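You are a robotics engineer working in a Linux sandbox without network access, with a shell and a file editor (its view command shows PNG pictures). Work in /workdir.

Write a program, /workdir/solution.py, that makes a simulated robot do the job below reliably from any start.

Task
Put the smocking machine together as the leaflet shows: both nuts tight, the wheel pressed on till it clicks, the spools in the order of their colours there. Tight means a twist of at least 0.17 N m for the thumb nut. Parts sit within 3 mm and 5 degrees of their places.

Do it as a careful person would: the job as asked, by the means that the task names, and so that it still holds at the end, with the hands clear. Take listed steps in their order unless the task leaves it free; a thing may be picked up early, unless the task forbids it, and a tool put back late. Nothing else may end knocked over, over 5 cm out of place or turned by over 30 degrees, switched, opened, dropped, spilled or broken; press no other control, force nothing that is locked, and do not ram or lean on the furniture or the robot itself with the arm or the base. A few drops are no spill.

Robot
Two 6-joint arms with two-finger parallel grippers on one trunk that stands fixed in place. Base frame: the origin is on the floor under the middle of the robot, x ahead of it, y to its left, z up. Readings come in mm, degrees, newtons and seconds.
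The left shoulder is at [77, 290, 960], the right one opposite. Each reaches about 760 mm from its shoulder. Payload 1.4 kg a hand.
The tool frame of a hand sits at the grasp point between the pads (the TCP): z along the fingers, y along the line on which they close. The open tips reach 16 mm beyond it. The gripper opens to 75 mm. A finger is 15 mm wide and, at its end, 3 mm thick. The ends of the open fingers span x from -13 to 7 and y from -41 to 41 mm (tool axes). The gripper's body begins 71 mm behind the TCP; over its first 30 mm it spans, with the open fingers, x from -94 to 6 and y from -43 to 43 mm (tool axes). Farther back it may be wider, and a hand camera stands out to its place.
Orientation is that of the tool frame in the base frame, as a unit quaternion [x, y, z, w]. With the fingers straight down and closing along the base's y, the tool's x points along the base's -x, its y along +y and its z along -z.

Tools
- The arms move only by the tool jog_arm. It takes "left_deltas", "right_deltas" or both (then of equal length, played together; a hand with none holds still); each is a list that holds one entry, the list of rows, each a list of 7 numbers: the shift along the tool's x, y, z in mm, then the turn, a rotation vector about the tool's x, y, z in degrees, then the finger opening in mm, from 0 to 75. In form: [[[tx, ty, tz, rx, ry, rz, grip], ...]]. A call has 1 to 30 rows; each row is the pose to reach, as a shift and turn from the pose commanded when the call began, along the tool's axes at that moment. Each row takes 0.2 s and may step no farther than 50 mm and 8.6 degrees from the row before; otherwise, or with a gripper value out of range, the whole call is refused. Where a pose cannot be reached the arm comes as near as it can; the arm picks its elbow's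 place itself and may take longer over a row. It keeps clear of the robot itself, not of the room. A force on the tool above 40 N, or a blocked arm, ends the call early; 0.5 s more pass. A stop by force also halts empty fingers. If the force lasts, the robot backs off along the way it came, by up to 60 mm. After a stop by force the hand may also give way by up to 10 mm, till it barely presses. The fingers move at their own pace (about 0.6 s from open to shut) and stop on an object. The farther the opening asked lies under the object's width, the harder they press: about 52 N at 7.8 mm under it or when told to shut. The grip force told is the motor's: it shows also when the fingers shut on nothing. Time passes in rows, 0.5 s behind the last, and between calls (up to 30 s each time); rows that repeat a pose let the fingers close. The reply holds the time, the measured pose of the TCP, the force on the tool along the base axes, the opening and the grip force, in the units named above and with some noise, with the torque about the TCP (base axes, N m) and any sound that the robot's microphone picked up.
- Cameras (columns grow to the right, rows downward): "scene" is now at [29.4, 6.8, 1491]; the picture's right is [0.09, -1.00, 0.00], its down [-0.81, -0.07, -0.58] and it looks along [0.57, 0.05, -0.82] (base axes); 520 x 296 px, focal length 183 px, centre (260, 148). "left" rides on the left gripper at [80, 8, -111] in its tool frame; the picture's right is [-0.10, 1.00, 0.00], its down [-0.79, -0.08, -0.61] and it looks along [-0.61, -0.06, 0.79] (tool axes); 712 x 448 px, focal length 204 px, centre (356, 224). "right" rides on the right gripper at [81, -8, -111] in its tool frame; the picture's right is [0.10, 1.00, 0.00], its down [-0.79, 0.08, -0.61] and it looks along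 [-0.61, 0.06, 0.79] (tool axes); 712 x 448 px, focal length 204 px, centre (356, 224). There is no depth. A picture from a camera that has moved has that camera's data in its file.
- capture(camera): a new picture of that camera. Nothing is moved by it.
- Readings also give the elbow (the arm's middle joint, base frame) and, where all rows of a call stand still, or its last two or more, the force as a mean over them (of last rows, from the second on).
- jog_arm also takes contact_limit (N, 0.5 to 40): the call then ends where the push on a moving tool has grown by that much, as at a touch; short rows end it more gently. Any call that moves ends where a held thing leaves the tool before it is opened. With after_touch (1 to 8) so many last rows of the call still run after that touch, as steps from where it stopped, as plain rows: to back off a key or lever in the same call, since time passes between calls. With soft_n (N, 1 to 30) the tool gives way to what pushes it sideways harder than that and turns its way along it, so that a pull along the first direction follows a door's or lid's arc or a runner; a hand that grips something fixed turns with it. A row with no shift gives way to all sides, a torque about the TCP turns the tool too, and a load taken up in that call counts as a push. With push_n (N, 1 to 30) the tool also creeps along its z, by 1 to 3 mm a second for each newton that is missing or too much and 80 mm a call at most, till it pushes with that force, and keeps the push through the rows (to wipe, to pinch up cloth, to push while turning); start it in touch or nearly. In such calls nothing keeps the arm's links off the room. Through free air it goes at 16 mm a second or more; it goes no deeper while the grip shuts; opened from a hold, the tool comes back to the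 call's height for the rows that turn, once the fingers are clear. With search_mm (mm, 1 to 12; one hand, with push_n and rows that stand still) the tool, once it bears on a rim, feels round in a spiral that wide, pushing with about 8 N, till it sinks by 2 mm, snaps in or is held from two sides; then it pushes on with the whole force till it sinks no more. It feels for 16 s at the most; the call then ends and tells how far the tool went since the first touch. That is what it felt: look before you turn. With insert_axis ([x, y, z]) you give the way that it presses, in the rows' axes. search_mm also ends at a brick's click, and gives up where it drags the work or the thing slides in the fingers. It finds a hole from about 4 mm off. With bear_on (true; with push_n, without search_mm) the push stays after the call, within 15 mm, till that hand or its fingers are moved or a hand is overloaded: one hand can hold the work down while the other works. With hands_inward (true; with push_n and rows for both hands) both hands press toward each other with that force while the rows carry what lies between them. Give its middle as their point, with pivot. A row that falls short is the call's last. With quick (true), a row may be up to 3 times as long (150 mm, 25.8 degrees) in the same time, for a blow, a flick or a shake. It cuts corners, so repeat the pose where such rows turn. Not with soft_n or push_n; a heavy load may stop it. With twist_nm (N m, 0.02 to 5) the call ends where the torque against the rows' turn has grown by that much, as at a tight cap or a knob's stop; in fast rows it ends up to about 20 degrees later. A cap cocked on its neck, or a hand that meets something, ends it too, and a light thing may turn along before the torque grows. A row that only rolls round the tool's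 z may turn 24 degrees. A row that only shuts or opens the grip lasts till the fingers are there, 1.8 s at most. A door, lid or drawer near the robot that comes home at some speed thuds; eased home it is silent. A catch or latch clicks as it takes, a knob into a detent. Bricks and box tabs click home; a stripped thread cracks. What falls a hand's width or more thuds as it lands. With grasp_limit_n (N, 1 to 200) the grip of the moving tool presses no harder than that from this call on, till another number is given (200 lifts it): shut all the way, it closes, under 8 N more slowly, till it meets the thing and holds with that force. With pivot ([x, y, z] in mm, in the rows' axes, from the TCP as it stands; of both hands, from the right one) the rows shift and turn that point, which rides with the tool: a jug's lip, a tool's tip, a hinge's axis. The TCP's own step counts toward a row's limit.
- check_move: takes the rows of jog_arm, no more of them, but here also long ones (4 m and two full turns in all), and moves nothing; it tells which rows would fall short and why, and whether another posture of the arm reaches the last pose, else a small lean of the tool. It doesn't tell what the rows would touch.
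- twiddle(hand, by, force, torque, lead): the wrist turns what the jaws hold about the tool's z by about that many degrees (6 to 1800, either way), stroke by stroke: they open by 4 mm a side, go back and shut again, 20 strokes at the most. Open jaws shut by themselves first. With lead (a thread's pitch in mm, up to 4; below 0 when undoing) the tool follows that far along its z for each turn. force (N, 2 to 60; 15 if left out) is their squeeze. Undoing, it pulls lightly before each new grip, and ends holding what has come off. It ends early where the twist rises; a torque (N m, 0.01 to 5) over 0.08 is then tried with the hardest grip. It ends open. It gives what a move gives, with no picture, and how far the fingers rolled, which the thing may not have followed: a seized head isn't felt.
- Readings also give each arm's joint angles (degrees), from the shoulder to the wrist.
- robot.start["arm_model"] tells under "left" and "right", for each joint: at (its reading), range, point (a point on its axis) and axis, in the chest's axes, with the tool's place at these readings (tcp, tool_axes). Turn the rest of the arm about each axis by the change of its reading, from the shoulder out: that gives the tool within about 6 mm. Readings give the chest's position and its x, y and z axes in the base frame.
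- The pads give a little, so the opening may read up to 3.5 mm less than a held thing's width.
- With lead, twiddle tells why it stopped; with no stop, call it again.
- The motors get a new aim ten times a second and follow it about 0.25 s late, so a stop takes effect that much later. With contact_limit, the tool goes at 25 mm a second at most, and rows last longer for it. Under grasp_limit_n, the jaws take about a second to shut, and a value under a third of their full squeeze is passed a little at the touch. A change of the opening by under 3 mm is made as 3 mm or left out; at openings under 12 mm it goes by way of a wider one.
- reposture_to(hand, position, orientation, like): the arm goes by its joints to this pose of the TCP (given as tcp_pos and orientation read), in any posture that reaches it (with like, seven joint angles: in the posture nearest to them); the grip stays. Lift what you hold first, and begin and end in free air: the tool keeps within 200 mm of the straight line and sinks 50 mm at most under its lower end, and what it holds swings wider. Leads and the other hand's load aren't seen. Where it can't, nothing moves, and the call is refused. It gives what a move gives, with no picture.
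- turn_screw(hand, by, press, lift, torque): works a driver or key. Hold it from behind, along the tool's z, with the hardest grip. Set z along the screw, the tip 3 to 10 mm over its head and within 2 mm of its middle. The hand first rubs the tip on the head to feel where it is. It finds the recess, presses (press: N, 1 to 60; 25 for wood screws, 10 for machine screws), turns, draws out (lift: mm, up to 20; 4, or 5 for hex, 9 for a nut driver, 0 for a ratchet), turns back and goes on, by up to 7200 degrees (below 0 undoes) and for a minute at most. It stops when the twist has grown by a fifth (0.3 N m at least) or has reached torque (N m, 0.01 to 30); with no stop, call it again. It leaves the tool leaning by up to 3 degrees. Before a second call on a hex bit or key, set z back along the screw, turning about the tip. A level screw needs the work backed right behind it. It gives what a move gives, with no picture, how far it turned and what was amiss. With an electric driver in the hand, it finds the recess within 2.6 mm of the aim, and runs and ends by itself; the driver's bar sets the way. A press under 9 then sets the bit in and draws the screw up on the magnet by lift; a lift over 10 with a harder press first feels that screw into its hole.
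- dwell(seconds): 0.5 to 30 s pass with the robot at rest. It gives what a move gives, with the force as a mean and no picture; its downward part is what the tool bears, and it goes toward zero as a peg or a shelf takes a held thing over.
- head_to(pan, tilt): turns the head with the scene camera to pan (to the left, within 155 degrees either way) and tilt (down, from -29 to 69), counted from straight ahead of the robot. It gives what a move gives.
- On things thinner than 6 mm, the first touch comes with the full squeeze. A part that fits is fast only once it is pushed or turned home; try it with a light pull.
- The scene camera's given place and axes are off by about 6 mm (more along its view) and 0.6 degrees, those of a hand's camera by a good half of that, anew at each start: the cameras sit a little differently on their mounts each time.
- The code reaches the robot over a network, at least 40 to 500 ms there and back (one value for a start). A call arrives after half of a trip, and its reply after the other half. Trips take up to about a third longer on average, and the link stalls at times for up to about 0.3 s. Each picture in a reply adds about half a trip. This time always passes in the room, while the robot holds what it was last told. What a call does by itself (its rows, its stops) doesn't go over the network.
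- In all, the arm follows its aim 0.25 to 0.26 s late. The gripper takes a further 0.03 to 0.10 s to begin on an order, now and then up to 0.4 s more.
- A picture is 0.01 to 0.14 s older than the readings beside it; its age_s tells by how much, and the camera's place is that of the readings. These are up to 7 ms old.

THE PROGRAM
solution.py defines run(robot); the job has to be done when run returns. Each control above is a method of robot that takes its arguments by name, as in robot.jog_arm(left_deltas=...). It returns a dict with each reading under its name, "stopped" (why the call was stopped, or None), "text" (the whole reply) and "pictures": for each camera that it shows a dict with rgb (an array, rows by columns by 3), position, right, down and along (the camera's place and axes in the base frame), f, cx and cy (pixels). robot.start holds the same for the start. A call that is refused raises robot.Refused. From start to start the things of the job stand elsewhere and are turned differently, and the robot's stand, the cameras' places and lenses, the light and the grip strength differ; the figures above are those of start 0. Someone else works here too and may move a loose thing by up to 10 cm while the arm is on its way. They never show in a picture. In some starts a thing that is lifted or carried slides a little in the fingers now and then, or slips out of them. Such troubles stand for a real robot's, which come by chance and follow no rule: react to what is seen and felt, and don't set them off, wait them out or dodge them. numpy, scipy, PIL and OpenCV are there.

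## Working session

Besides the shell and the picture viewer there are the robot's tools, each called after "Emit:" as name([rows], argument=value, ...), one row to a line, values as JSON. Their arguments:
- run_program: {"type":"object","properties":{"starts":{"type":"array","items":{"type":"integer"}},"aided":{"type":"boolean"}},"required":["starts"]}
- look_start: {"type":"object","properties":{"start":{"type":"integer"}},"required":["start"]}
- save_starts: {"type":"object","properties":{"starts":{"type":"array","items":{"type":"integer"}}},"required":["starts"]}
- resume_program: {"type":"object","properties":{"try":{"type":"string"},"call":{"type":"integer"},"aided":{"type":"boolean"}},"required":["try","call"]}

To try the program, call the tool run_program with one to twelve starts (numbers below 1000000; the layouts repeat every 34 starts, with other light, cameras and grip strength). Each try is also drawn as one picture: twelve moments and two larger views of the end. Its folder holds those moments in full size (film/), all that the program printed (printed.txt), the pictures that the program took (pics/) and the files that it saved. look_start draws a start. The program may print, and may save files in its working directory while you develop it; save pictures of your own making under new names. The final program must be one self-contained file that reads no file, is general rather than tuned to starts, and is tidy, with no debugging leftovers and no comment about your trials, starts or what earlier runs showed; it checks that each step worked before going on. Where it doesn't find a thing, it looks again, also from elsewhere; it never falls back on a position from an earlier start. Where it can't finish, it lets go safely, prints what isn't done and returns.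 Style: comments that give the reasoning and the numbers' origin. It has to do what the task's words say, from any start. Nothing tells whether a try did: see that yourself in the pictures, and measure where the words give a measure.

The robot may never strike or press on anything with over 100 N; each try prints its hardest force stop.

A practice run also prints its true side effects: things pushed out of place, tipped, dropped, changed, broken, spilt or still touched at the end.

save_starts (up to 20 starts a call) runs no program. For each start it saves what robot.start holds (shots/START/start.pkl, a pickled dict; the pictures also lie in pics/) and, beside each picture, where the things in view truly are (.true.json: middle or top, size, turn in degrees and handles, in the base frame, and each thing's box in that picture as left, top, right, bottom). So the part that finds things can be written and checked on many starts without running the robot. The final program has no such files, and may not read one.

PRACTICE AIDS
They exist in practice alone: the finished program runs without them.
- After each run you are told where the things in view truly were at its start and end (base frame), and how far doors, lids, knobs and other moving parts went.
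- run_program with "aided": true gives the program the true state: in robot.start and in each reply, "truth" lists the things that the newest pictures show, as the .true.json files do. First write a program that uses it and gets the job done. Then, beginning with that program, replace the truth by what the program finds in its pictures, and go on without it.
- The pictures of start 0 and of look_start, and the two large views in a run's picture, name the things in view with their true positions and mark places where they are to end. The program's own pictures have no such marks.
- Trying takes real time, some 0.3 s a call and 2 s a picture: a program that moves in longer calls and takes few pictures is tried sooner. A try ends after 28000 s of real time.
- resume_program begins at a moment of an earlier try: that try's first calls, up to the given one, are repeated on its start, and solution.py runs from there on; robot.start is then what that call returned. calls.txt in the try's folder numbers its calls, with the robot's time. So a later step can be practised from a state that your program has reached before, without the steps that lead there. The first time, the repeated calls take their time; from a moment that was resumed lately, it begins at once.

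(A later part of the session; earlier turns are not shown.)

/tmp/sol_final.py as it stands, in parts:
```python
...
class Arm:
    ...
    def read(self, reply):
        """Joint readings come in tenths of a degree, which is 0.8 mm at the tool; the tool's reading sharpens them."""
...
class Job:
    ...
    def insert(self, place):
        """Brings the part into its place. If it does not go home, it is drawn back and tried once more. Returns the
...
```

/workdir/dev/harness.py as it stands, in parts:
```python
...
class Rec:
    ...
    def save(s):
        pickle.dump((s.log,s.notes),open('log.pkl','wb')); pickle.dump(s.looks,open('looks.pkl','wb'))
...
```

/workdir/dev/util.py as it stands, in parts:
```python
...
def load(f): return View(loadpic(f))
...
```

Emit:
run_program(starts=[352,353,354,355,356,357,358,359,360,361,362,363])

```text
start 352: the program ran to its end; ended at 2417 s after 818 calls; force stops 0; side effects: none; picture: runs/039_start352/film.png
truly, at the start (base frame, mm): slotted cheek middle [560.0, 235.0, 793.0], turned -90.0 degrees; bearing block middle [525.0, 390.0, 747.0], turned -2.0 degrees; top strap middle [303.0, 124.0, 747.0], turned 171.0 degrees; slotted cheek middle [560.0, 165.0, 793.0], turned -90.0 degrees; bearing block middle [563.0, 286.0, 756.0], turned -16.0 degrees; top strap middle [442.0, 132.0, 753.0], turned 88.0 degrees; drive roller middle [510.0, -310.0, 767.0], turned 180.0 degrees; top roller middle [580.0, -300.0, 767.0], turned 180.0 degrees; gathering spool middle [475.0, 91.0, 764.0], turned 132.0 degrees; gathering spool middle [491.0, 321.0, 764.0], turned 50.0 degrees; gathering spool middle [582.0, 107.0, 764.0], turned 19.0 degrees; gathering spool middle [406.0, 446.0, 755.0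], turned -17.0 degrees; gathering spool middle [497.0, 274.0, 764.0], turned -173.0 degrees; thumb nut middle [398.0, -180.0, 756.0], turned 28.0 degrees; thumb nut middle [638.0, -309.0, 756.0], turned 57.0 degrees; hand wheel middle [386.0, -370.0, 773.0], turned 180.0 degrees
truly, at the end (base frame, mm): slotted cheek middle [536.0, 34.0, 795.0], turned -90.0 degrees; bearing block middle [536.0, 34.0, 800.0], turned -90.0 degrees; top strap middle [536.0, 35.0, 824.0], turned 90.0 degrees; slotted cheek middle [536.0, -136.0, 795.0], turned -90.0 degrees; bearing block middle [536.0, -136.0, 800.0], turned -90.0 degrees; top strap middle [536.0, -136.0, 824.0], turned 90.0 degrees; drive roller middle [536.0, -61.0, 787.0], turned 0.0 degrees; top roller middle [537.0, -51.0, 813.0], turned 180.0 degrees; gathering spool middle [463.0, 30.0, 780.0], turned 84.0 degrees; gathering spool middle [463.0, -10.0, 780.0], turned 99.0 degrees; gathering spool middle [463.0, -50.0, 780.0], turned 22.0 degrees; gathering spool middle [464.0, -90.0, 780.0], turned 6.0 degrees; gathering spool middle [463.0, -130.0, 780.0], turned 55.0 degrees; thumb nut middle [552.0, -136.0, 836.0], turned -27.0 degrees; thumb nut middle [553.0, 34.0, 836.0], turned 52.0 degrees; hand wheel middle [536.0, -162.0, 787.0], turned 180.0 degrees
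fitted: right cheek
fitted: left cheek
fitted: drive roller
fitted: right bearing block
fitted: left bearing block
fitted: top roller
fitted: right top strap
fitted: left top strap
fitted: right thumb nut
fitted: left thumb nut
fitted: hand wheel
fitted: spool 1 from the left
fitted: spool 2 from the left
fitted: spool 3 from the left
fitted: spool 4 from the left
fitted: spool 5 from the left
the machine is put together

start 353: the program ran to its end; ended at 2389 s after 916 calls; force stops 0; side effects: none; picture: runs/039_start353/film.png
truly, at the start (base frame, mm): slotted cheek middle [510.0, 235.0, 793.0], turned -90.0 degrees; bearing block middle [500.0, 333.0, 756.0], turned -40.0 degrees; top strap middle [258.0, 313.0, 751.0], turned -103.0 degrees; slotted cheek middle [510.0, 165.0, 793.0], turned -90.0 degrees; bearing block middle [403.0, 361.0, 747.0], turned -94.0 degrees; top strap middle [399.0, 139.0, 753.0], turned 31.0 degrees; drive roller middle [460.0, -310.0, 767.0], turned 180.0 degrees; top roller middle [530.0, -300.0, 767.0], turned 180.0 degrees; gathering spool middle [437.0, 87.0, 764.0], turned -164.0 degrees; gathering spool middle [399.0, 223.0, 764.0], turned 128.0 degrees; gathering spool middle [503.0, 99.0, 764.0], turned 104.0 degrees; gathering spool middle [427.0, 287.0, 764.0], turned 110.0 degrees; gathering spool middle [441.0, 346.0, 764.0], turned 42.0 degrees; thumb nut middle [417.0, -238.0, 756.0], turned 110.0 degrees; thumb nut middle [319.0, -150.0, 756.0], turned 129.0 degrees; hand wheel middle [336.0, -370.0, 773.0], turned 180.0 degrees
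truly, at the end (base frame, mm): slotted cheek middle [486.0, 34.0, 795.0], turned -90.0 degrees; bearing block middle [486.0, -136.0, 800.0], turned 90.0 degrees; top strap middle [485.0, 34.0, 824.0], turned 90.0 degrees; slotted cheek middle [486.0, -136.0, 795.0], turned -90.0 degrees; bearing block middle [486.0, 34.0, 800.0], turned -90.0 degrees; top strap middle [485.0, -136.0, 824.0], turned 90.0 degrees; drive roller middle [486.0, -61.0, 787.0], turned 179.0 degrees; top roller middle [485.0, -53.0, 813.0], turned 0.0 degrees; gathering spool middle [414.0, 31.0, 780.0], turned 45.0 degrees; gathering spool middle [414.0, -11.0, 780.0], turned 179.0 degrees; gathering spool middle [413.0, -49.0, 780.0], turned 1.0 degrees; gathering spool middle [414.0, -90.0, 780.0], turned -11.0 degrees; gathering spool middle [413.0, -130.0, 780.0], turned 22.0 degrees; thumb nut middle [502.0, -136.0, 836.0], turned 140.0 degrees; thumb nut middle [502.0, 34.0, 836.0], turned 137.0 degrees; hand wheel middle [486.0, -161.0, 787.0], turned 180.0 degrees
fitted: right cheek
fitted: left cheek
fitted: drive roller
right bearing block: the right bearing block does not sit right
right bearing block: the fingers did not get hold of the bearing block
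right bearing block: the fingers did not get hold of the bearing block
fitted: right bearing block
fitted: left bearing block
fitted: top roller
fitted: right top strap
fitted: left top strap
fitted: right thumb nut
fitted: left thumb nut
fitted: hand wheel
fitted: spool 1 from the left
fitted: spool 2 from the left
fitted: spool 3 from the left
fitted: spool 4 from the left
fitted: spool 5 from the left
the machine is put together

start 354: the program ran to its end; ended at 2092 s after 872 calls; force stops 0; side effects: none; picture: runs/039_start354/film.png
truly, at the start (base frame, mm): slotted cheek middle [560.0, 235.0, 793.0], turned -90.0 degrees; bearing block middle [438.0, 384.0, 747.0], turned -137.0 degrees; top strap middle [348.0, -113.0, 753.0], turned -99.0 degrees; slotted cheek middle [560.0, 165.0, 793.0], turned -90.0 degrees; bearing block middle [486.0, 292.0, 756.0], turned -76.0 degrees; top strap middle [564.0, 95.0, 753.0], turned -20.0 degrees; drive roller middle [510.0, -310.0, 767.0], turned 180.0 degrees; top roller middle [580.0, -300.0, 767.0], turned 180.0 degrees; gathering spool middle [419.0, 145.0, 764.0], turned 140.0 degrees; gathering spool middle [422.0, 338.0, 764.0], turned -126.0 degrees; gathering spool middle [466.0, 155.0, 764.0], turned -156.0 degrees; gathering spool middle [414.0, 254.0, 764.0], turned 93.0 degrees; gathering spool middle [520.0, 405.0, 755.0], turned 150.0 degrees; thumb nut middle [448.0, -187.0, 756.0], turned -159.0 degrees; thumb nut middle [343.0, 1.0, 756.0], turned 171.0 degrees; hand wheel middle [386.0, -370.0, 773.0], turned 180.0 degrees
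truly, at the end (base frame, mm): slotted cheek middle [537.0, 34.0, 795.0], turned -90.0 degrees; bearing block middle [537.0, 34.0, 800.0], turned -90.0 degrees; top strap middle [537.0, -136.0, 824.0], turned -91.0 degrees; slotted cheek middle [536.0, -136.0, 795.0], turned -90.0 degrees; bearing block middle [536.0, -137.0, 800.0], turned -90.0 degrees; top strap middle [538.0, 34.0, 824.0], turned -90.0 degrees; drive roller middle [537.0, -61.0, 787.0], turned 0.0 degrees; top roller middle [537.0, -51.0, 813.0], turned 179.0 degrees; gathering spool middle [464.0, 30.0, 780.0], turned 72.0 degrees; gathering spool middle [464.0, -9.0, 780.0], turned 132.0 degrees; gathering spool middle [464.0, -50.0, 780.0], turned 99.0 degrees; gathering spool middle [464.0, -90.0, 780.0], turned 94.0 degrees; gathering spool middle [464.0, -130.0, 780.0], turned 100.0 degrees; thumb nut middle [553.0, -136.0, 836.0], turned 117.0 degrees; thumb nut middle [554.0, 34.0, 836.0], turned 93.0 degrees; hand wheel middle [536.0, -161.0, 787.0], turned 179.0 degrees
fitted: right cheek
fitted: left cheek
fitted: drive roller
fitted: right bearing block
fitted: left bearing block
fitted: top roller
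fitted: right top strap
left top strap: the top strap does not go in
fitted: left top strap
fitted: right thumb nut
fitted: left thumb nut
fitted: hand wheel
fitted: spool 1 from the left
fitted: spool 2 from the left
fitted: spool 3 from the left
fitted: spool 4 from the left
fitted: spool 5 from the left
the machine is put together

start 355: the program ran to its end; ended at 2150 s after 900 calls; force stops 0; side effects: none; picture: runs/039_start355/film.png
truly, at the start (base frame, mm): slotted cheek middle [560.0, 235.0, 793.0], turned -90.0 degrees; bearing block middle [540.0, 345.0, 756.0], turned 33.0 degrees; top strap middle [351.0, -56.0, 753.0], turned -28.0 degrees; slotted cheek middle [560.0, 165.0, 793.0], turned -90.0 degrees; bearing block middle [373.0, 286.0, 756.0], turned -125.0 degrees; top strap middle [430.0, 136.0, 753.0], turned 86.0 degrees; drive roller middle [510.0, -310.0, 767.0], turned 180.0 degrees; top roller middle [580.0, -300.0, 767.0], turned 180.0 degrees; gathering spool middle [532.0, 78.0, 764.0], turned 101.0 degrees; gathering spool middle [567.0, 284.0, 764.0], turned 108.0 degrees; gathering spool middle [458.0, 89.0, 764.0], turned -128.0 degrees; gathering spool middle [493.0, 365.0, 755.0], turned -123.0 degrees; gathering spool middle [453.0, 285.0, 764.0], turned 27.0 degrees; thumb nut middle [446.0, -195.0, 756.0], turned -66.0 degrees; thumb nut middle [670.0, -280.0, 747.0], turned -128.0 degrees; hand wheel middle [386.0, -370.0, 773.0], turned 180.0 degrees
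truly, at the end (base frame, mm): slotted cheek middle [536.0, 34.0, 795.0], turned -90.0 degrees; bearing block middle [536.0, 34.0, 800.0], turned 90.0 degrees; top strap middle [536.0, -135.0, 824.0], turned -90.0 degrees; slotted cheek middle [535.0, -136.0, 795.0], turned -90.0 degrees; top strap middle [536.0, 35.0, 824.0], turned 90.0 degrees; drive roller middle [536.0, -61.0, 787.0], turned 0.0 degrees; top roller middle [535.0, -50.0, 813.0], turned 0.0 degrees; gathering spool middle [464.0, 31.0, 780.0], turned 83.0 degrees; gathering spool middle [463.0, -9.0, 780.0], turned 97.0 degrees; gathering spool middle [463.0, -50.0, 780.0], turned 133.0 degrees; gathering spool middle [464.0, -90.0, 780.0], turned 108.0 degrees; gathering spool middle [462.0, -130.0, 780.0], turned -38.0 degrees; thumb nut middle [552.0, -136.0, 836.0], turned -105.0 degrees; thumb nut middle [553.0, 34.0, 836.0], turned -173.0 degrees; hand wheel middle [536.0, -162.0, 787.0], turned 180.0 degrees; smocking machine base middle [511.0, -50.0, 768.0], turned -90.0 degrees
fitted: right cheek
fitted: left cheek
fitted: drive roller
right bearing block: the fingers did not get hold of the bearing block
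fitted: right bearing block
fitted: left bearing block
fitted: top roller
fitted: right top strap
fitted: left top strap
fitted: right thumb nut
fitted: left thumb nut
fitted: hand wheel
fitted: spool 1 from the left
fitted: spool 2 from the left
fitted: spool 3 from the left
fitted: spool 4 from the left
fitted: spool 5 from the left
the machine is put together

start 356: the program ran to its end; ended at 1950 s after 794 calls; force stops 0; side effects: none; picture: runs/039_start356/film.png
truly, at the start (base frame, mm): slotted cheek middle [460.0, 285.0, 793.0], turned -90.0 degrees; bearing block middle [426.0, 355.0, 756.0], turned 123.0 degrees; top strap middle [240.0, 327.0, 753.0], turned 38.0 degrees; slotted cheek middle [460.0, 215.0, 793.0], turned -90.0 degrees; bearing block middle [301.0, 251.0, 756.0], turned 156.0 degrees; top strap middle [360.0, 160.0, 753.0], turned -90.0 degrees; drive roller middle [410.0, -260.0, 767.0], turned 180.0 degrees; top roller middle [480.0, -250.0, 767.0], turned 180.0 degrees; gathering spool middle [280.0, 200.0, 764.0], turned -90.0 degrees; gathering spool middle [398.0, 477.0, 755.0], turned 59.0 degrees; gathering spool middle [280.0, 150.0, 764.0], turned -90.0 degrees; gathering spool middle [337.0, 481.0, 755.0], turned -145.0 degrees; gathering spool middle [364.0, 326.0, 764.0], turned -93.0 degrees; thumb nut middle [331.0, -168.0, 756.0], turned -169.0 degrees; thumb nut middle [360.0, -369.0, 756.0], turned 31.0 degrees; hand wheel middle [286.0, -320.0, 773.0], turned 180.0 degrees
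truly, at the end (base frame, mm): slotted cheek middle [435.0, 84.0, 795.0], turned -90.0 degrees; bearing block middle [435.0, 84.0, 800.0], turned 90.0 degrees; top strap middle [436.0, 84.0, 824.0], turned 89.0 degrees; slotted cheek middle [434.0, -85.0, 795.0], turned -90.0 degrees; bearing block middle [435.0, -85.0, 800.0], turned 90.0 degrees; top strap middle [434.0, -85.0, 824.0], turned -90.0 degrees; drive roller middle [435.0, -9.0, 787.0], turned 180.0 degrees; top roller middle [435.0, 1.0, 813.0], turned 180.0 degrees; gathering spool middle [363.0, 80.0, 780.0], turned -121.0 degrees; gathering spool middle [362.0, 41.0, 780.0], turned -90.0 degrees; gathering spool middle [363.0, 1.0, 780.0], turned -121.0 degrees; gathering spool middle [363.0, -39.0, 780.0], turned 154.0 degrees; gathering spool middle [362.0, -79.0, 780.0], turned 145.0 degrees; thumb nut middle [451.0, -85.0, 836.0], turned 4.0 degrees; thumb nut middle [452.0, 84.0, 836.0], turned 50.0 degrees; hand wheel middle [435.0, -110.0, 787.0], turned 180.0 degrees
fitted: right cheek
fitted: left cheek
fitted: drive roller
fitted: right bearing block
fitted: left bearing block
fitted: top roller
fitted: right top strap
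fitted: left top strap
right thumb nut: the thumb nut is not where it was
fitted: right thumb nut
fitted: left thumb nut
fitted: hand wheel
fitted: spool 1 from the left
fitted: spool 2 from the left
fitted: spool 3 from the left
fitted: spool 4 from the left
fitted: spool 5 from the left
the machine is put together

start 357: the program ran to its end; ended at 1930 s after 713 calls; force stops 0; side effects: none; picture: runs/039_start357/film.png
truly, at the start (base frame, mm): slotted cheek middle [460.0, 335.0, 793.0], turned -90.0 degrees; bearing block middle [318.0, 442.0, 756.0], turned -176.0 degrees; top strap middle [527.0, 403.0, 753.0], turned 56.0 degrees; slotted cheek middle [460.0, 265.0, 793.0], turned -90.0 degrees; bearing block middle [326.0, 342.0, 756.0], turned 100.0 degrees; top strap middle [361.0, 248.0, 753.0], turned -135.0 degrees; drive roller middle [410.0, -210.0, 767.0], turned 180.0 degrees; top roller middle [480.0, -200.0, 767.0], turned 180.0 degrees; gathering spool middle [445.0, 214.0, 764.0], turned 23.0 degrees; gathering spool middle [453.0, 421.0, 764.0], turned 100.0 degrees; gathering spool middle [390.0, 194.0, 764.0], turned 175.0 degrees; gathering spool middle [392.0, 507.0, 755.0], turned -110.0 degrees; gathering spool middle [253.0, 416.0, 764.0], turned 167.0 degrees; thumb nut middle [337.0, -151.0, 756.0], turned -50.0 degrees; thumb nut middle [197.0, 154.0, 747.0], turned -53.0 degrees; hand wheel middle [286.0, -270.0, 773.0], turned 180.0 degrees
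truly, at the end (base frame, mm): slotted cheek middle [435.0, 134.0, 795.0], turned -90.0 degrees; bearing block middle [435.0, 134.0, 800.0], turned 90.0 degrees; top strap middle [434.0, 134.0, 824.0], turned 90.0 degrees; slotted cheek middle [434.0, -36.0, 795.0], turned -90.0 degrees; bearing block middle [434.0, -36.0, 800.0], turned 90.0 degrees; top strap middle [434.0, -36.0, 824.0], turned -90.0 degrees; drive roller middle [434.0, 39.0, 787.0], turned 179.0 degrees; top roller middle [435.0, 50.0, 813.0], turned 0.0 degrees; gathering spool middle [363.0, 130.0, 780.0], turned -178.0 degrees; gathering spool middle [362.0, 91.0, 780.0], turned -130.0 degrees; gathering spool middle [362.0, 51.0, 780.0], turned -24.0 degrees; gathering spool middle [362.0, 11.0, 780.0], turned 89.0 degrees; gathering spool middle [362.0, -29.0, 780.0], turned 67.0 degrees; thumb nut middle [450.0, -36.0, 836.0], turned -47.0 degrees; thumb nut middle [451.0, 135.0, 836.0], turned -169.0 degrees; hand wheel middle [433.0, -62.0, 787.0], turned 179.0 degrees
fitted: right cheek
fitted: left cheek
fitted: drive roller
fitted: right bearing block
fitted: left bearing block
fitted: top roller
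fitted: right top strap
fitted: left top strap
fitted: right thumb nut
fitted: left thumb nut
fitted: hand wheel
fitted: spool 1 from the left
fitted: spool 2 from the left
fitted: spool 3 from the left
fitted: spool 4 from the left
fitted: spool 5 from the left
the machine is put together

start 358: the program ran to its end; ended at 2358 s after 888 calls; force stops 0; side effects: none; picture: runs/039_start358/film.png
truly, at the start (base frame, mm): slotted cheek middle [510.0, 185.0, 793.0], turned -90.0 degrees; bearing block middle [501.0, 243.0, 756.0], turned -100.0 degrees; top strap middle [286.0, 30.0, 753.0], turned -139.0 degrees; slotted cheek middle [510.0, 115.0, 793.0], turned -90.0 degrees; bearing block middle [460.0, 309.0, 751.0], turned -36.0 degrees; top strap middle [430.0, 108.0, 753.0], turned -45.0 degrees; drive roller middle [460.0, -360.0, 767.0], turned 180.0 degrees; top roller middle [530.0, -350.0, 767.0], turned 180.0 degrees; gathering spool middle [347.0, 48.0, 764.0], turned 85.0 degrees; gathering spool middle [379.0, 229.0, 764.0], turned 103.0 degrees; gathering spool middle [489.0, 60.0, 764.0], turned -69.0 degrees; gathering spool middle [370.0, 182.0, 764.0], turned 115.0 degrees; gathering spool middle [412.0, 283.0, 764.0], turned 57.0 degrees; thumb nut middle [351.0, -211.0, 756.0], turned 96.0 degrees; thumb nut middle [323.0, -513.0, 752.0], turned -4.0 degrees; hand wheel middle [336.0, -420.0, 773.0], turned 180.0 degrees
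truly, at the end (base frame, mm): slotted cheek middle [484.0, -15.0, 795.0], turned -90.0 degrees; bearing block middle [485.0, -184.0, 800.0], turned -90.0 degrees; top strap middle [485.0, -186.0, 824.0], turned 90.0 degrees; slotted cheek middle [485.0, -185.0, 795.0], turned -90.0 degrees; bearing block middle [484.0, -14.0, 800.0], turned -90.0 degrees; top strap middle [484.0, -14.0, 824.0], turned -89.0 degrees; drive roller middle [485.0, -110.0, 787.0], turned 180.0 degrees; top roller middle [484.0, -100.0, 813.0], turned 1.0 degrees; gathering spool middle [413.0, -20.0, 780.0], turned 102.0 degrees; gathering spool middle [412.0, -60.0, 780.0], turned -26.0 degrees; gathering spool middle [413.0, -100.0, 780.0], turned -32.0 degrees; gathering spool middle [413.0, -141.0, 780.0], turned 165.0 degrees; gathering spool middle [413.0, -180.0, 780.0], turned -83.0 degrees; thumb nut middle [502.0, -185.0, 836.0], turned 105.0 degrees; thumb nut middle [501.0, -15.0, 836.0], turned 72.0 degrees; hand wheel middle [486.0, -211.0, 787.0], turned -180.0 degrees
fitted: right cheek
fitted: left cheek
fitted: drive roller
fitted: right bearing block
left bearing block: things have moved about the bearing block
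fitted: left bearing block
fitted: top roller
fitted: right top strap
fitted: left top strap
fitted: right thumb nut
fitted: left thumb nut
fitted: hand wheel
fitted: spool 1 from the left
fitted: spool 2 from the left
fitted: spool 3 from the left
fitted: spool 4 from the left
fitted: spool 5 from the left
the machine is put together

start 359: the program ran to its end; ended at 2042 s after 830 calls; force stops 0; side effects: none; picture: runs/039_start359/film.png
truly, at the start (base frame, mm): slotted cheek middle [510.0, 135.0, 793.0], turned -90.0 degrees; bearing block middle [376.0, 164.0, 756.0], turned -6.0 degrees; top strap middle [288.0, 162.0, 753.0], turned -37.0 degrees; slotted cheek middle [510.0, 65.0, 793.0], turned -90.0 degrees; bearing block middle [433.0, 214.0, 756.0], turned -114.0 degrees; top strap middle [446.0, 16.0, 753.0], turned -15.0 degrees; drive roller middle [460.0, -410.0, 767.0], turned 180.0 degrees; top roller middle [530.0, -400.0, 767.0], turned 180.0 degrees; gathering spool middle [515.0, -7.0, 764.0], turned 110.0 degrees; gathering spool middle [354.0, 248.0, 764.0], turned -139.0 degrees; gathering spool middle [344.0, -230.0, 764.0], turned 25.0 degrees; gathering spool middle [478.0, 186.0, 764.0], turned -164.0 degrees; gathering spool middle [434.0, 132.0, 764.0], turned 146.0 degrees; thumb nut middle [344.0, -290.0, 756.0], turned 151.0 degrees; thumb nut middle [345.0, -563.0, 752.0], turned -1.0 degrees; hand wheel middle [336.0, -470.0, 773.0], turned 180.0 degrees
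truly, at the end (base frame, mm): slotted cheek middle [485.0, -65.0, 795.0], turned -90.0 degrees; top strap middle [485.0, -64.0, 824.0], turned -90.0 degrees; slotted cheek middle [486.0, -235.0, 795.0], turned -90.0 degrees; bearing block middle [485.0, -64.0, 800.0], turned -90.0 degrees; top strap middle [486.0, -235.0, 824.0], turned -90.0 degrees; drive roller middle [485.0, -160.0, 787.0], turned -180.0 degrees; top roller middle [486.0, -149.0, 813.0], turned -180.0 degrees; gathering spool middle [413.0, -69.0, 780.0], turned -11.0 degrees; gathering spool middle [413.0, -109.0, 780.0], turned -99.0 degrees; gathering spool middle [413.0, -149.0, 780.0], turned -36.0 degrees; gathering spool middle [413.0, -189.0, 780.0], turned -132.0 degrees; gathering spool middle [413.0, -229.0, 780.0], turned 37.0 degrees; thumb nut middle [502.0, -235.0, 836.0], turned 153.0 degrees; thumb nut middle [502.0, -65.0, 836.0], turned 91.0 degrees; hand wheel middle [486.0, -260.0, 787.0], turned -180.0 degrees; smocking machine base middle [460.0, -150.0, 768.0], turned -90.0 degrees
fitted: right cheek
fitted: left cheek
fitted: drive roller
fitted: right bearing block
fitted: left bearing block
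fitted: top roller
fitted: right top strap
fitted: left top strap
fitted: right thumb nut
fitted: left thumb nut
fitted: hand wheel
fitted: spool 1 from the left
fitted: spool 2 from the left
fitted: spool 3 from the left
fitted: spool 4 from the left
fitted: spool 5 from the left
the machine is put together

start 360: the program ran to its end; ended at 2346 s after 858 calls; force stops 0; side effects: none; picture: runs/039_start360/film.png
truly, at the start (base frame, mm): slotted cheek middle [610.0, 285.0, 793.0], turned -90.0 degrees; bearing block middle [431.0, 393.0, 756.0], turned -137.0 degrees; top strap middle [417.0, -70.0, 753.0], turned 20.0 degrees; slotted cheek middle [610.0, 215.0, 793.0], turned -90.0 degrees; bearing block middle [547.0, 334.0, 756.0], turned -105.0 degrees; top strap middle [545.0, 206.0, 753.0], turned 121.0 degrees; drive roller middle [560.0, -260.0, 767.0], turned 180.0 degrees; top roller middle [630.0, -250.0, 767.0], turned 180.0 degrees; gathering spool middle [455.0, 163.0, 764.0], turned 145.0 degrees; gathering spool middle [535.0, 397.0, 764.0], turned 120.0 degrees; gathering spool middle [602.0, 133.0, 764.0], turned 81.0 degrees; gathering spool middle [438.0, 328.0, 764.0], turned 143.0 degrees; gathering spool middle [550.0, 268.0, 764.0], turned 140.0 degrees; thumb nut middle [472.0, -135.0, 756.0], turned -62.0 degrees; thumb nut middle [477.0, -233.0, 756.0], turned -172.0 degrees; hand wheel middle [436.0, -320.0, 773.0], turned 180.0 degrees
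truly, at the end (base frame, mm): slotted cheek middle [587.0, 86.0, 795.0], turned -90.0 degrees; bearing block middle [587.0, 86.0, 800.0], turned -90.0 degrees; top strap middle [585.0, -84.0, 824.0], turned -90.0 degrees; slotted cheek middle [585.0, -84.0, 795.0], turned -90.0 degrees; bearing block middle [585.0, -84.0, 800.0], turned -90.0 degrees; top strap middle [587.0, 86.0, 824.0], turned 90.0 degrees; drive roller middle [586.0, -10.0, 787.0], turned -1.0 degrees; top roller middle [586.0, 1.0, 813.0], turned 179.0 degrees; gathering spool middle [514.0, 81.0, 780.0], turned 23.0 degrees; gathering spool middle [514.0, 41.0, 780.0], turned 159.0 degrees; gathering spool middle [514.0, 2.0, 780.0], turned 72.0 degrees; gathering spool middle [514.0, -39.0, 780.0], turned -178.0 degrees; gathering spool middle [513.0, -79.0, 780.0], turned 41.0 degrees; thumb nut middle [602.0, -84.0, 836.0], turned -77.0 degrees; thumb nut middle [603.0, 86.0, 836.0], turned 163.0 degrees; hand wheel middle [585.0, -110.0, 787.0], turned -1.0 degrees
fitted: right cheek
fitted: left cheek
fitted: drive roller
fitted: right bearing block
fitted: left bearing block
fitted: top roller
fitted: right top strap
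fitted: left top strap
fitted: right thumb nut
fitted: left thumb nut
fitted: hand wheel
fitted: spool 1 from the left
fitted: spool 2 from the left
fitted: spool 3 from the left
fitted: spool 4 from the left
fitted: spool 5 from the left
the machine is put together

start 361: the program ran to its end; ended at 2953 s after 1115 calls; force stops 0; side effects: none; picture: runs/039_start361/film.png
truly, at the start (base frame, mm): slotted cheek middle [610.0, 135.0, 793.0], turned -90.0 degrees; bearing block middle [472.0, 200.0, 756.0], turned 50.0 degrees; top strap middle [351.0, 100.0, 747.0], turned 11.0 degrees; slotted cheek middle [610.0, 65.0, 793.0], turned -90.0 degrees; bearing block middle [401.0, 216.0, 756.0], turned 18.0 degrees; top strap middle [525.0, -12.0, 753.0], turned -6.0 degrees; drive roller middle [560.0, -410.0, 767.0], turned 180.0 degrees; top roller middle [630.0, -400.0, 767.0], turned 180.0 degrees; gathering spool middle [620.0, 14.0, 764.0], turned 96.0 degrees; gathering spool middle [553.0, 292.0, 755.0], turned 32.0 degrees; gathering spool middle [430.0, 0.0, 764.0], turned -90.0 degrees; gathering spool middle [580.0, 210.0, 764.0], turned -110.0 degrees; gathering spool middle [542.0, 341.0, 755.0], turned -122.0 degrees; thumb nut middle [506.0, -359.0, 756.0], turned -169.0 degrees; thumb nut middle [512.0, -563.0, 752.0], turned -177.0 degrees; hand wheel middle [436.0, -470.0, 773.0], turned 180.0 degrees
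truly, at the end (base frame, mm): slotted cheek middle [585.0, -63.0, 795.0], turned -90.0 degrees; top strap middle [585.0, -64.0, 824.0], turned -90.0 degrees; slotted cheek middle [586.0, -234.0, 795.0], turned -90.0 degrees; bearing block middle [585.0, -63.0, 800.0], turned 90.0 degrees; top strap middle [586.0, -234.0, 824.0], turned 90.0 degrees; drive roller middle [585.0, -158.0, 787.0], turned 180.0 degrees; top roller middle [585.0, -149.0, 813.0], turned 0.0 degrees; gathering spool middle [513.0, -69.0, 780.0], turned 115.0 degrees; gathering spool middle [514.0, -110.0, 780.0], turned -56.0 degrees; gathering spool middle [514.0, -150.0, 780.0], turned -120.0 degrees; gathering spool middle [514.0, -190.0, 780.0], turned -97.0 degrees; gathering spool middle [513.0, -229.0, 780.0], turned 136.0 degrees; thumb nut middle [602.0, -234.0, 836.0], turned 152.0 degrees; thumb nut middle [602.0, -63.0, 836.0], turned -79.0 degrees; hand wheel middle [586.0, -259.0, 787.0], turned 0.0 degrees; smocking parts board middle [530.0, -150.0, 753.0], turned -90.0 degrees
fitted: right cheek
fitted: left cheek
fitted: drive roller
fitted: right bearing block
fitted: left bearing block
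fitted: top roller
fitted: right top strap
left top strap: the top strap has slid too far in the fingers
left top strap: the machine's base is not to be seen
left top strap: the top strap is not where it was
fitted: left top strap
right thumb nut: stopped in row 10 (right hand): the held thing left the tool; the commanded pose is now the measured one
fitted: right thumb nut
fitted: left thumb nut
fitted: hand wheel
fitted: spool 1 from the left
fitted: spool 2 from the left
fitted: spool 3 from the left
fitted: spool 4 from the left
fitted: spool 5 from the left
the machine is put together

start 362: the program ran to its end; ended at 2116 s after 802 calls; force stops 0; side effects: none; picture: runs/039_start362/film.png
truly, at the start (base frame, mm): slotted cheek middle [510.0, 285.0, 793.0], turned -90.0 degrees; bearing block middle [322.0, 391.0, 756.0], turned 163.0 degrees; top strap middle [315.0, 126.0, 753.0], turned -3.0 degrees; slotted cheek middle [510.0, 215.0, 793.0], turned -90.0 degrees; bearing block middle [406.0, 465.0, 747.0], turned -120.0 degrees; top strap middle [330.0, -77.0, 753.0], turned -8.0 degrees; drive roller middle [460.0, -260.0, 767.0], turned 180.0 degrees; top roller middle [530.0, -250.0, 767.0], turned 180.0 degrees; gathering spool middle [330.0, 200.0, 764.0], turned -90.0 degrees; gathering spool middle [515.0, 383.0, 764.0], turned -25.0 degrees; gathering spool middle [456.0, 150.0, 764.0], turned 117.0 degrees; gathering spool middle [419.0, 391.0, 764.0], turned 15.0 degrees; gathering spool middle [518.0, 333.0, 764.0], turned 66.0 degrees; thumb nut middle [381.0, -189.0, 756.0], turned 58.0 degrees; thumb nut middle [289.0, -61.0, 756.0], turned -172.0 degrees; hand wheel middle [337.0, -320.0, 773.0],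 turned 180.0 degrees
truly, at the end (base frame, mm): slotted cheek middle [486.0, 84.0, 795.0], turned -90.0 degrees; bearing block middle [485.0, -87.0, 800.0], turned 90.0 degrees; top strap middle [486.0, 83.0, 824.0], turned 90.0 degrees; slotted cheek middle [485.0, -86.0, 795.0], turned -90.0 degrees; bearing block middle [486.0, 83.0, 800.0], turned -90.0 degrees; top strap middle [484.0, -86.0, 824.0], turned -90.0 degrees; drive roller middle [485.0, -11.0, 787.0], turned 179.0 degrees; top roller middle [485.0, -2.0, 813.0], turned 1.0 degrees; gathering spool middle [413.0, 79.0, 780.0], turned 139.0 degrees; gathering spool middle [413.0, 40.0, 780.0], turned -105.0 degrees; gathering spool middle [413.0, -1.0, 780.0], turned -80.0 degrees; gathering spool middle [413.0, -40.0, 780.0], turned 36.0 degrees; gathering spool middle [413.0, -80.0, 780.0], turned -63.0 degrees; thumb nut middle [501.0, -86.0, 836.0], turned -39.0 degrees; thumb nut middle [502.0, 84.0, 836.0], turned -167.0 degrees; hand wheel middle [485.0, -111.0, 787.0], turned 180.0 degrees
fitted: right cheek
fitted: left cheek
fitted: drive roller
fitted: right bearing block
fitted: left bearing block
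fitted: top roller
right top strap: the top strap is not where it was
fitted: right top strap
fitted: left top strap
fitted: right thumb nut
fitted: left thumb nut
fitted: hand wheel
fitted: spool 1 from the left
fitted: spool 2 from the left
fitted: spool 3 from the left
fitted: spool 4 from the left
fitted: spool 5 from the left
the machine is put together

start 363: the program ran to its end; ended at 2363 s after 943 calls; force stops 0; side effects: none; picture: runs/039_start363/film.png
truly, at the start (base frame, mm): slotted cheek middle [610.0, 285.0, 793.0], turned -90.0 degrees; bearing block middle [548.0, 353.0, 756.0], turned 64.0 degrees; top strap middle [375.0, 387.0, 753.0], turned 105.0 degrees; slotted cheek middle [610.0, 215.0, 793.0], turned -90.0 degrees; bearing block middle [473.0, 288.0, 756.0], turned -110.0 degrees; top strap middle [504.0, 173.0, 753.0], turned -91.0 degrees; drive roller middle [560.0, -260.0, 767.0], turned 180.0 degrees; top roller middle [630.0, -250.0, 767.0], turned 180.0 degrees; gathering spool middle [587.0, 146.0, 764.0], turned -40.0 degrees; gathering spool middle [492.0, 331.0, 764.0], turned 128.0 degrees; gathering spool middle [449.0, 162.0, 764.0], turned 21.0 degrees; gathering spool middle [458.0, 424.0, 751.0], turned 179.0 degrees; gathering spool middle [505.0, 422.0, 751.0], turned 0.0 degrees; thumb nut middle [506.0, -194.0, 756.0], turned 151.0 degrees; thumb nut middle [407.0, -381.0, 756.0], turned -20.0 degrees; hand wheel middle [436.0, -320.0, 773.0], turned 180.0 degrees
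truly, at the end (base frame, mm): slotted cheek middle [586.0, 86.0, 795.0], turned -90.0 degrees; bearing block middle [586.0, 86.0, 800.0], turned 90.0 degrees; top strap middle [586.0, 85.0, 824.0], turned 90.0 degrees; slotted cheek middle [587.0, -84.0, 795.0], turned -90.0 degrees; bearing block middle [587.0, -84.0, 800.0], turned -90.0 degrees; top strap middle [587.0, -84.0, 824.0], turned -90.0 degrees; drive roller middle [586.0, -8.0, 787.0], turned 180.0 degrees; top roller middle [587.0, 0.0, 813.0], turned -180.0 degrees; gathering spool middle [515.0, 81.0, 780.0], turned -121.0 degrees; gathering spool middle [514.0, 41.0, 780.0], turned 5.0 degrees; gathering spool middle [514.0, 1.0, 780.0], turned -66.0 degrees; gathering spool middle [514.0, -40.0, 780.0], turned 46.0 degrees; gathering spool middle [513.0, -79.0, 780.0], turned 70.0 degrees; thumb nut middle [603.0, -84.0, 836.0], turned 125.0 degrees; thumb nut middle [603.0, 86.0, 836.0], turned -10.0 degrees; hand wheel middle [587.0, -108.0, 787.0], turned 1.0 degrees
fitted: right cheek
left cheek: the left hand does not get to its place
fitted: left cheek
fitted: drive roller
fitted: right bearing block
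fitted: left bearing block
fitted: top roller
fitted: right top strap
fitted: left top strap
fitted: right thumb nut
fitted: left thumb nut
fitted: hand wheel
fitted: spool 1 from the left
fitted: spool 2 from the left
fitted: spool 3 from the left
fitted: spool 4 from the left
fitted: spool 5 from the left
the machine is put together
```

```bash
cd /workdir; ls runs/039_start355 runs/039_start355/film; ls runs/039_start355/pics | tail -8; python - <<'E'
from PIL import Image
im=Image.open('runs/039_start355/film.png'); print(im.size)
E
```

```text
runs/039_start355:
calls.txt
film
film.png
pics
printed.txt
solution.py

runs/039_start355/film:
00_0s.png
01_48s.png
02_139s.png
03_229s.png
04_360s.png
05_506s.png
06_782s.png
07_1028s.png
08_1266s.png
09_1567s.png
10_1839s.png
11_2150s.png
953_left.json
953_left.png
955_left.json
955_left.png
958_right.json
958_right.png
960_right.json
960_right.png
(1280, 1000)
```

View /workdir/runs/039_start355/film.png

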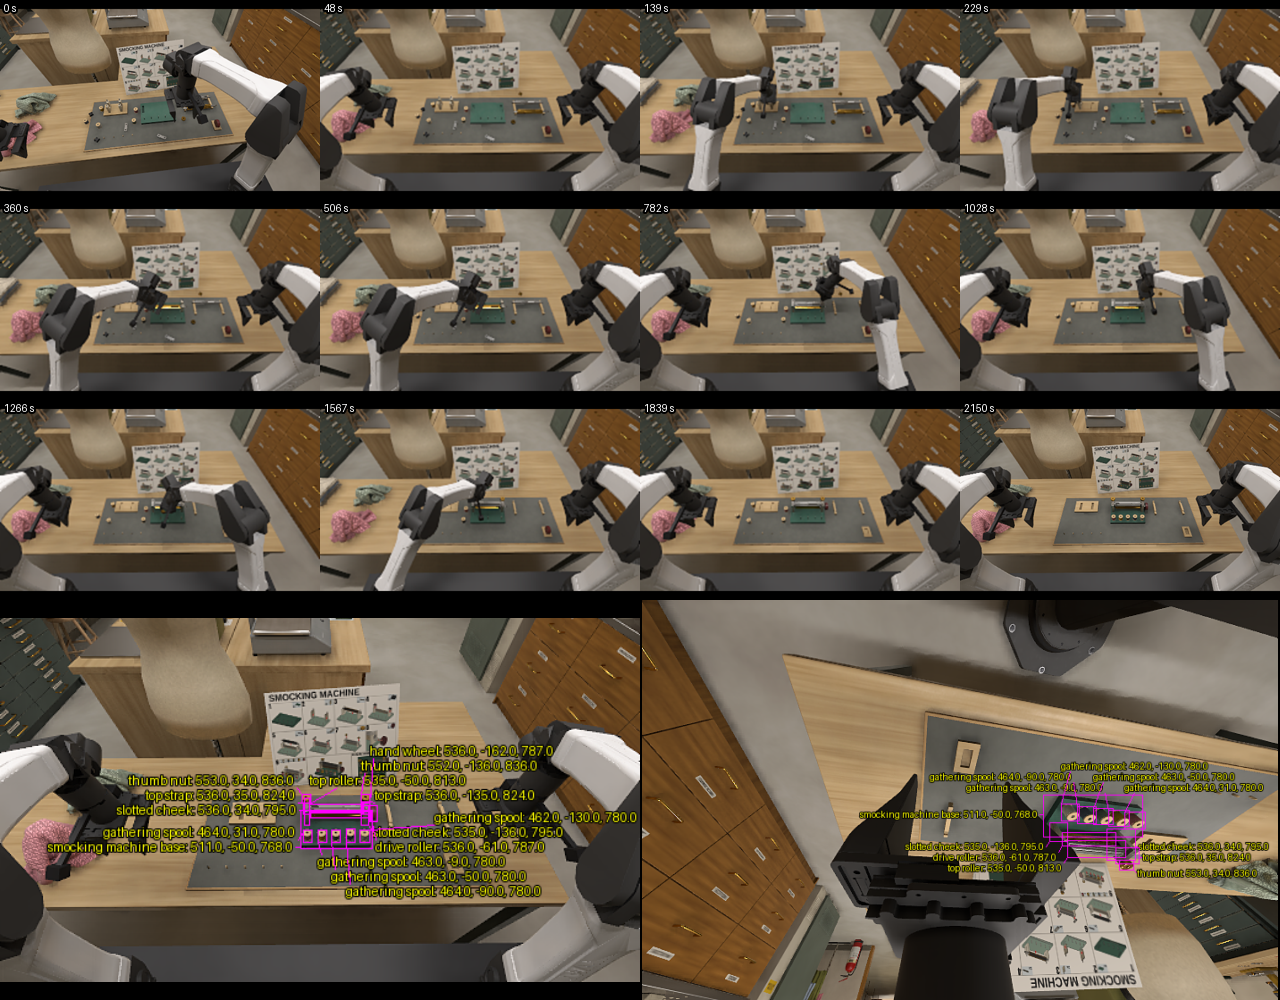

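```bash
cd /workdir; head -c 1500 runs/039_start355/calls.txt; echo; grep -ciE "snap|click" runs/039_start35*/calls.txt; grep -n "twist\|twiddle" runs/039_start355/calls.txt | tail -8 | cut -c1-300; grep -n "def \|TIGHT\|snap\|click" src/l_nut.py src/m_wheel.py
```

```text
1 2.2 s jog_arm
2 5.5 s jog_arm
3 6.7 s head_to
4 6.7 s capture
5 15.3 s jog_arm
6 16.4 s jog_arm
7 16.5 s capture
8 17.9 s jog_arm
9 18.0 s capture
10 19.4 s jog_arm
11 19.5 s capture
12 21.7 s jog_arm
13 21.8 s capture
14 27.1 s jog_arm
15 27.2 s capture
16 31.0 s jog_arm
17 31.0 s capture
18 35.3 s jog_arm
19 35.4 s capture
20 38.5 s jog_arm
21 38.5 s capture
22 41.5 s jog_arm
23 41.5 s capture
24 44.8 s jog_arm
25 44.9 s capture
26 48.4 s jog_arm
27 51.6 s jog_arm
28 52.8 s jog_arm
29 52.8 s capture
30 54.2 s jog_arm
31 54.3 s capture
32 55.7 s jog_arm
33 55.7 s capture
34 57.8 s jog_arm
35 57.8 s capture
36 61.8 s jog_arm
37 61.9 s capture
38 66.0 s jog_arm
39 66.0 s capture
40 68.9 s jog_arm
41 69.0 s capture
42 72.3 s jog_arm
43 72.3 s capture
44 105.5 s jog_arm
45 105.5 s capture
46 110.3 s jog_arm
47 110.3 s capture
48 128.0 s jog_arm
49 132.1 s jog_arm
50 132.1 s capture
51 134.1 s jog_arm
52 134.2 s capture
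53 138.7 s jog_arm
54 140.0 s jog_arm
55 140.1 s capture
56 141.7 s jog_arm
57 144.1 s jog_arm
58 144.2 s capture
59 150.5 s jog_arm
60 150.6 s capture
61 152.9 s jog_arm
62 154.3 s jog_arm
63 158.7 s jog_arm
64 158.8 s capture
65 163.9 s jog_arm
66 169.0 s jog_arm
67 169.1 s capture
68 171.1 s jog_arm
69 171.2 s capture
70 175.6 s jog_arm
71 175.6 s capture
72 177.4 s jog_arm
73 179.2 s jog_arm
74 179.2 s capture
75 185.4 s jog_arm
76 185.5 s capture
77 187.8 s jog_arm
78 187.8 s capture
79 192.7 s jog_arm
80 192.8 s capture
81 194.7 s jog_arm
82 194.8 s captur
runs/039_start352/calls.txt:0
runs/039_start353/calls.txt:0
runs/039_start354/calls.txt:0
runs/039_start355/calls.txt:0
runs/039_start356/calls.txt:0
runs/039_start357/calls.txt:0
runs/039_start358/calls.txt:0
runs/039_start359/calls.txt:0
src/l_nut.py:8:TIGHT = 0.23  # N m: a third more than the task's 0.17, for the torque is only reckoned from the motors
src/l_nut.py:14:    def __init__(self, arm, tilt, rise, centres, relief):
src/l_nut.py:30:    def tools(self, centre, azimuths):
src/l_nut.py:35:    def turn(self, centre, start, end, opening, **options):
src/l_nut.py:42:    def make(self, centre, angle, **options):
src/l_nut.py:67:def plan_strokes(arms, place):
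src/l_nut.py:78:def tighten(strokes, place):
src/l_nut.py:83:    def measure(expected):
src/l_nut.py:95:    def start(centre):
src/l_nut.py:112:            sign = strokes.make(centre, angle, grasp_limit_n=200, twist_nm=TIGHT)
src/m_wheel.py:11:def backing_pose(arm):
src/m_wheel.py:32:def clicked(*arms):
src/m_wheel.py:33:    return any(sound in arm.heard for arm in arms for sound in ("snap", "click"))
src/m_wheel.py:36:def press_wheel(arm, other):
src/m_wheel.py:37:    """Both hands push toward each other, 4 N harder each time, until the wheel is heard to click."""
src/m_wheel.py:52:            if clicked(arm, other) or max(norm(arm.force), norm(other.force)) > 35:  # the robot stops at 40 N
src/m_wheel.py:55:        if not clicked(arm, other):
src/m_wheel.py:61:    if not clicked(arm, other):
src/m_wheel.py:62:        raise Trouble("the wheel has not clicked")
```

```bash
cd /workdir; cat > dev/z1.py <<'E'
import sys, glob, json, re, os
import numpy as np
from PIL import Image, ImageDraw
# last hand-camera pictures of each run, cropped about a point
def pics(run):
    fs=sorted(glob.glob(run+'/pics/*.png'), key=lambda f:int(os.path.basename(f).split('_')[0]))
    return fs
def proj(j,p):
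    d=np.array(p)-np.array(j['position']); z=d@np.array(j['along'])
    return j['cx']+j['f']*(d@np.array(j['right']))/z, j['cy']+j['f']*(d@np.array(j['down']))/z, z
if __name__=='__main__':
    f=pics(sys.argv[1])[-1]; print(open(f[:-4]+'.json').read()[:600])
    print([os.path.basename(x) for x in pics(sys.argv[1])[-12:]])
E
python dev/z1.py runs/039_start355
```

```text
{"position": [390.7, -189.5, 958.1], "right": [-0.5159, 0.8563, -0.0256], "down": [0.4907, 0.3198, 0.8106], "along": [0.7023, 0.4056, -0.5851], "f": 203.8, "cx": 356.0, "cy": 224.0, "age_s": 0.037}
['931_left.png', '935_left.png', '938_left.png', '941_left.png', '943_left.png', '945_left.png', '947_left.png', '950_left.png', '953_left.png', '955_left.png', '958_right.png', '960_right.png']
```

```bash
cd /workdir; cat > dev/z2.py <<'E'
import sys, glob, json, os
import numpy as np
from PIL import Image, ImageDraw
sys.path.insert(0,'dev')
from z1 import pics, proj
org={352:(510,-50),353:(460,-50),354:(510,-50),355:(510,-50),356:(410,0),357:(410,50),358:(460,-100),359:(460,-150),360:(560,0),361:(560,-150),362:(460,0),363:(560,0)}
tiles=[]
for s,(bx,by) in org.items():
    f=pics(f'runs/039_start{s}')[-1]; j=json.load(open(f[:-4]+'.json'))
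    u,v,z=proj(j,(bx-10,by-10,795)); r=135*j['f']/z
    im=Image.open(f).convert('RGB').crop((int(u-r),int(v-.7*r),int(u+r),int(v+.7*r))).resize((400,280),Image.LANCZOS).rotate(180)
    ImageDraw.Draw(im).text((4,4),f'{s} {os.path.basename(f)}',fill=(255,255,0)); tiles.append(im)
W=Image.new('RGB',(1600,840))
for i,t in enumerate(tiles): W.paste(t,(i%4*400,i//4*280))
W.save('/tmp/ends.png')
E
python dev/z2.py; sed -n 76,140p src/l_nut.py; sed -n 30,70p src/m_wheel.py
```

```text
def tighten(strokes, place):
    """Runs the nut down under a light grip, which slips once it is seated. Then turns it with the hardest grip
    until the twist has twice reached the limit, in short strokes, since pads that slip on it walk off."""
    arm, nut, world, reach = strokes.arm, place.thing, strokes.arm.world, strokes.start - strokes.end

    def measure(expected):
        """The nut's height over its seat, and its middle, as seen."""
        view, home = arm.look(), world.base[1] @ place.T
        nut.T = shifted(home, Z * expected)
        start = tipped([view], world, nut.T)  # one view tells its height only if the stud's place is known
        fit = fit_thing([view], NUT.shape, start, start, belief((0.15, 0.15, 1), 1), world.bodies(but=nut))
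        trace("nut", "%.2f" % fit.share, fit.T[:3, 3] - home[:3, 3], arm.robot.true(NUT, fit.T, True))  # DEV
        if fit.share < 0.35:
            raise Trouble("the %s is not seen on its stud" % place.name)
        nut.T = shifted(home, Z * max(fit.T[2, 3] - home[2, 3], 0))
        return nut.T[2, 3] - home[2, 3], np.r_[fit.T[:2, 3], nut.T[2, 3]]

    def start(centre):
        return strokes.tools(centre, [strokes.start])[0]

    arm.travel(arm.joints(shifted(start(nut.T[:3, 3]), Z * 18)), NUT_OPENING)
    arm.look()
    arm.slide(start(nut.T[:3, 3]))
    first = height = nut.T[2, 3] - place.T[2, 3]
    angle = run = seated = fast = 0  # degrees of the last stroke, of all, and of the firm ones near the seat
    # Heights are seen to about a millimetre, and two turns more than make up for that.
    while fast < 2 and seated < 720 and run < 16 * 360:
        height, centre = measure(max(height - PITCH * angle / 360, 0))
        arm.settle(start(centre), 1.5)
        if height > 1.2 and PITCH * run / 360 < first + 1:
            angle = reach
            strokes.make(centre, angle, grasp_limit_n=15)
        else:
            angle = min(reach, 40 if fast else 70)
            sign = strokes.make(centre, angle, grasp_limit_n=200, twist_nm=TIGHT)
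            fast, seated = fast + sign if sign else 0, seated + angle * (height < 1.8)
        run += angle
    arm.escape(shifted(arm.tool(), Z * 20), 8.0)
    if height > 2.2:
        raise Trouble("the %s does not come down on its seat" % place.name)
    nut.T = world.base[1] @ place.T


def clicked(*arms):
    return any(sound in arm.heard for arm in arms for sound in ("snap", "click"))


def press_wheel(arm, other):
    """Both hands push toward each other, 4 N harder each time, until the wheel is heard to click."""
    backing, corner = backing_pose(other)
    other.travel(other.joints(shifted(backing, 20 * Y)), 0.0)
    other.look()
    other.slide(shifted(backing, 10 * Y))
    other.settle(shifted(backing, 10 * Y), 2.0, corner)
    other.look()
    other.steer(backing, corner)
    # Each arm is bent from where it now stands. The far hand also bears down a little, against riding up.
    pushes = {arm: (arm.q.copy(), Y, arm.grasp[:3, 3]), other: (other.q.copy(), -Y - 0.1 * Z, corner)}
    try:
        for force in range(3, 40, 4):
            aims = {a: a.neutral(q) + a.give(q, way * force, at=at) for a, (q, way, at) in pushes.items()}
            jog({a: list(np.linspace(a.aim, aim, 6)[1:]) + [aim] * 2 for a, aim in aims.items()})
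            trace("  press", force, arm.force, other.force, apply(other.tool(), corner) - apply(backing, corner), gap(arm.tool(), arm.tool(pushes[arm][0])), arm.heard.strip())  # DEV
            if clicked(arm, other) or max(norm(arm.force), norm(other.force)) > 35:  # the robot stops at 40 N
                break
    except Trouble:
        if not clicked(arm, other):
            raise
    finally:
        rest = {a: a.neutral(a.q) for a in (arm, other)}
        jog({a: list(np.linspace(a.aim, aim, 8)[1:]) + [aim] for a, aim in rest.items()})
        other.escape(shifted(other.tool(), 20 * Y), 8.0)
    if not clicked(arm, other):
        raise Trouble("the wheel has not clicked")
```

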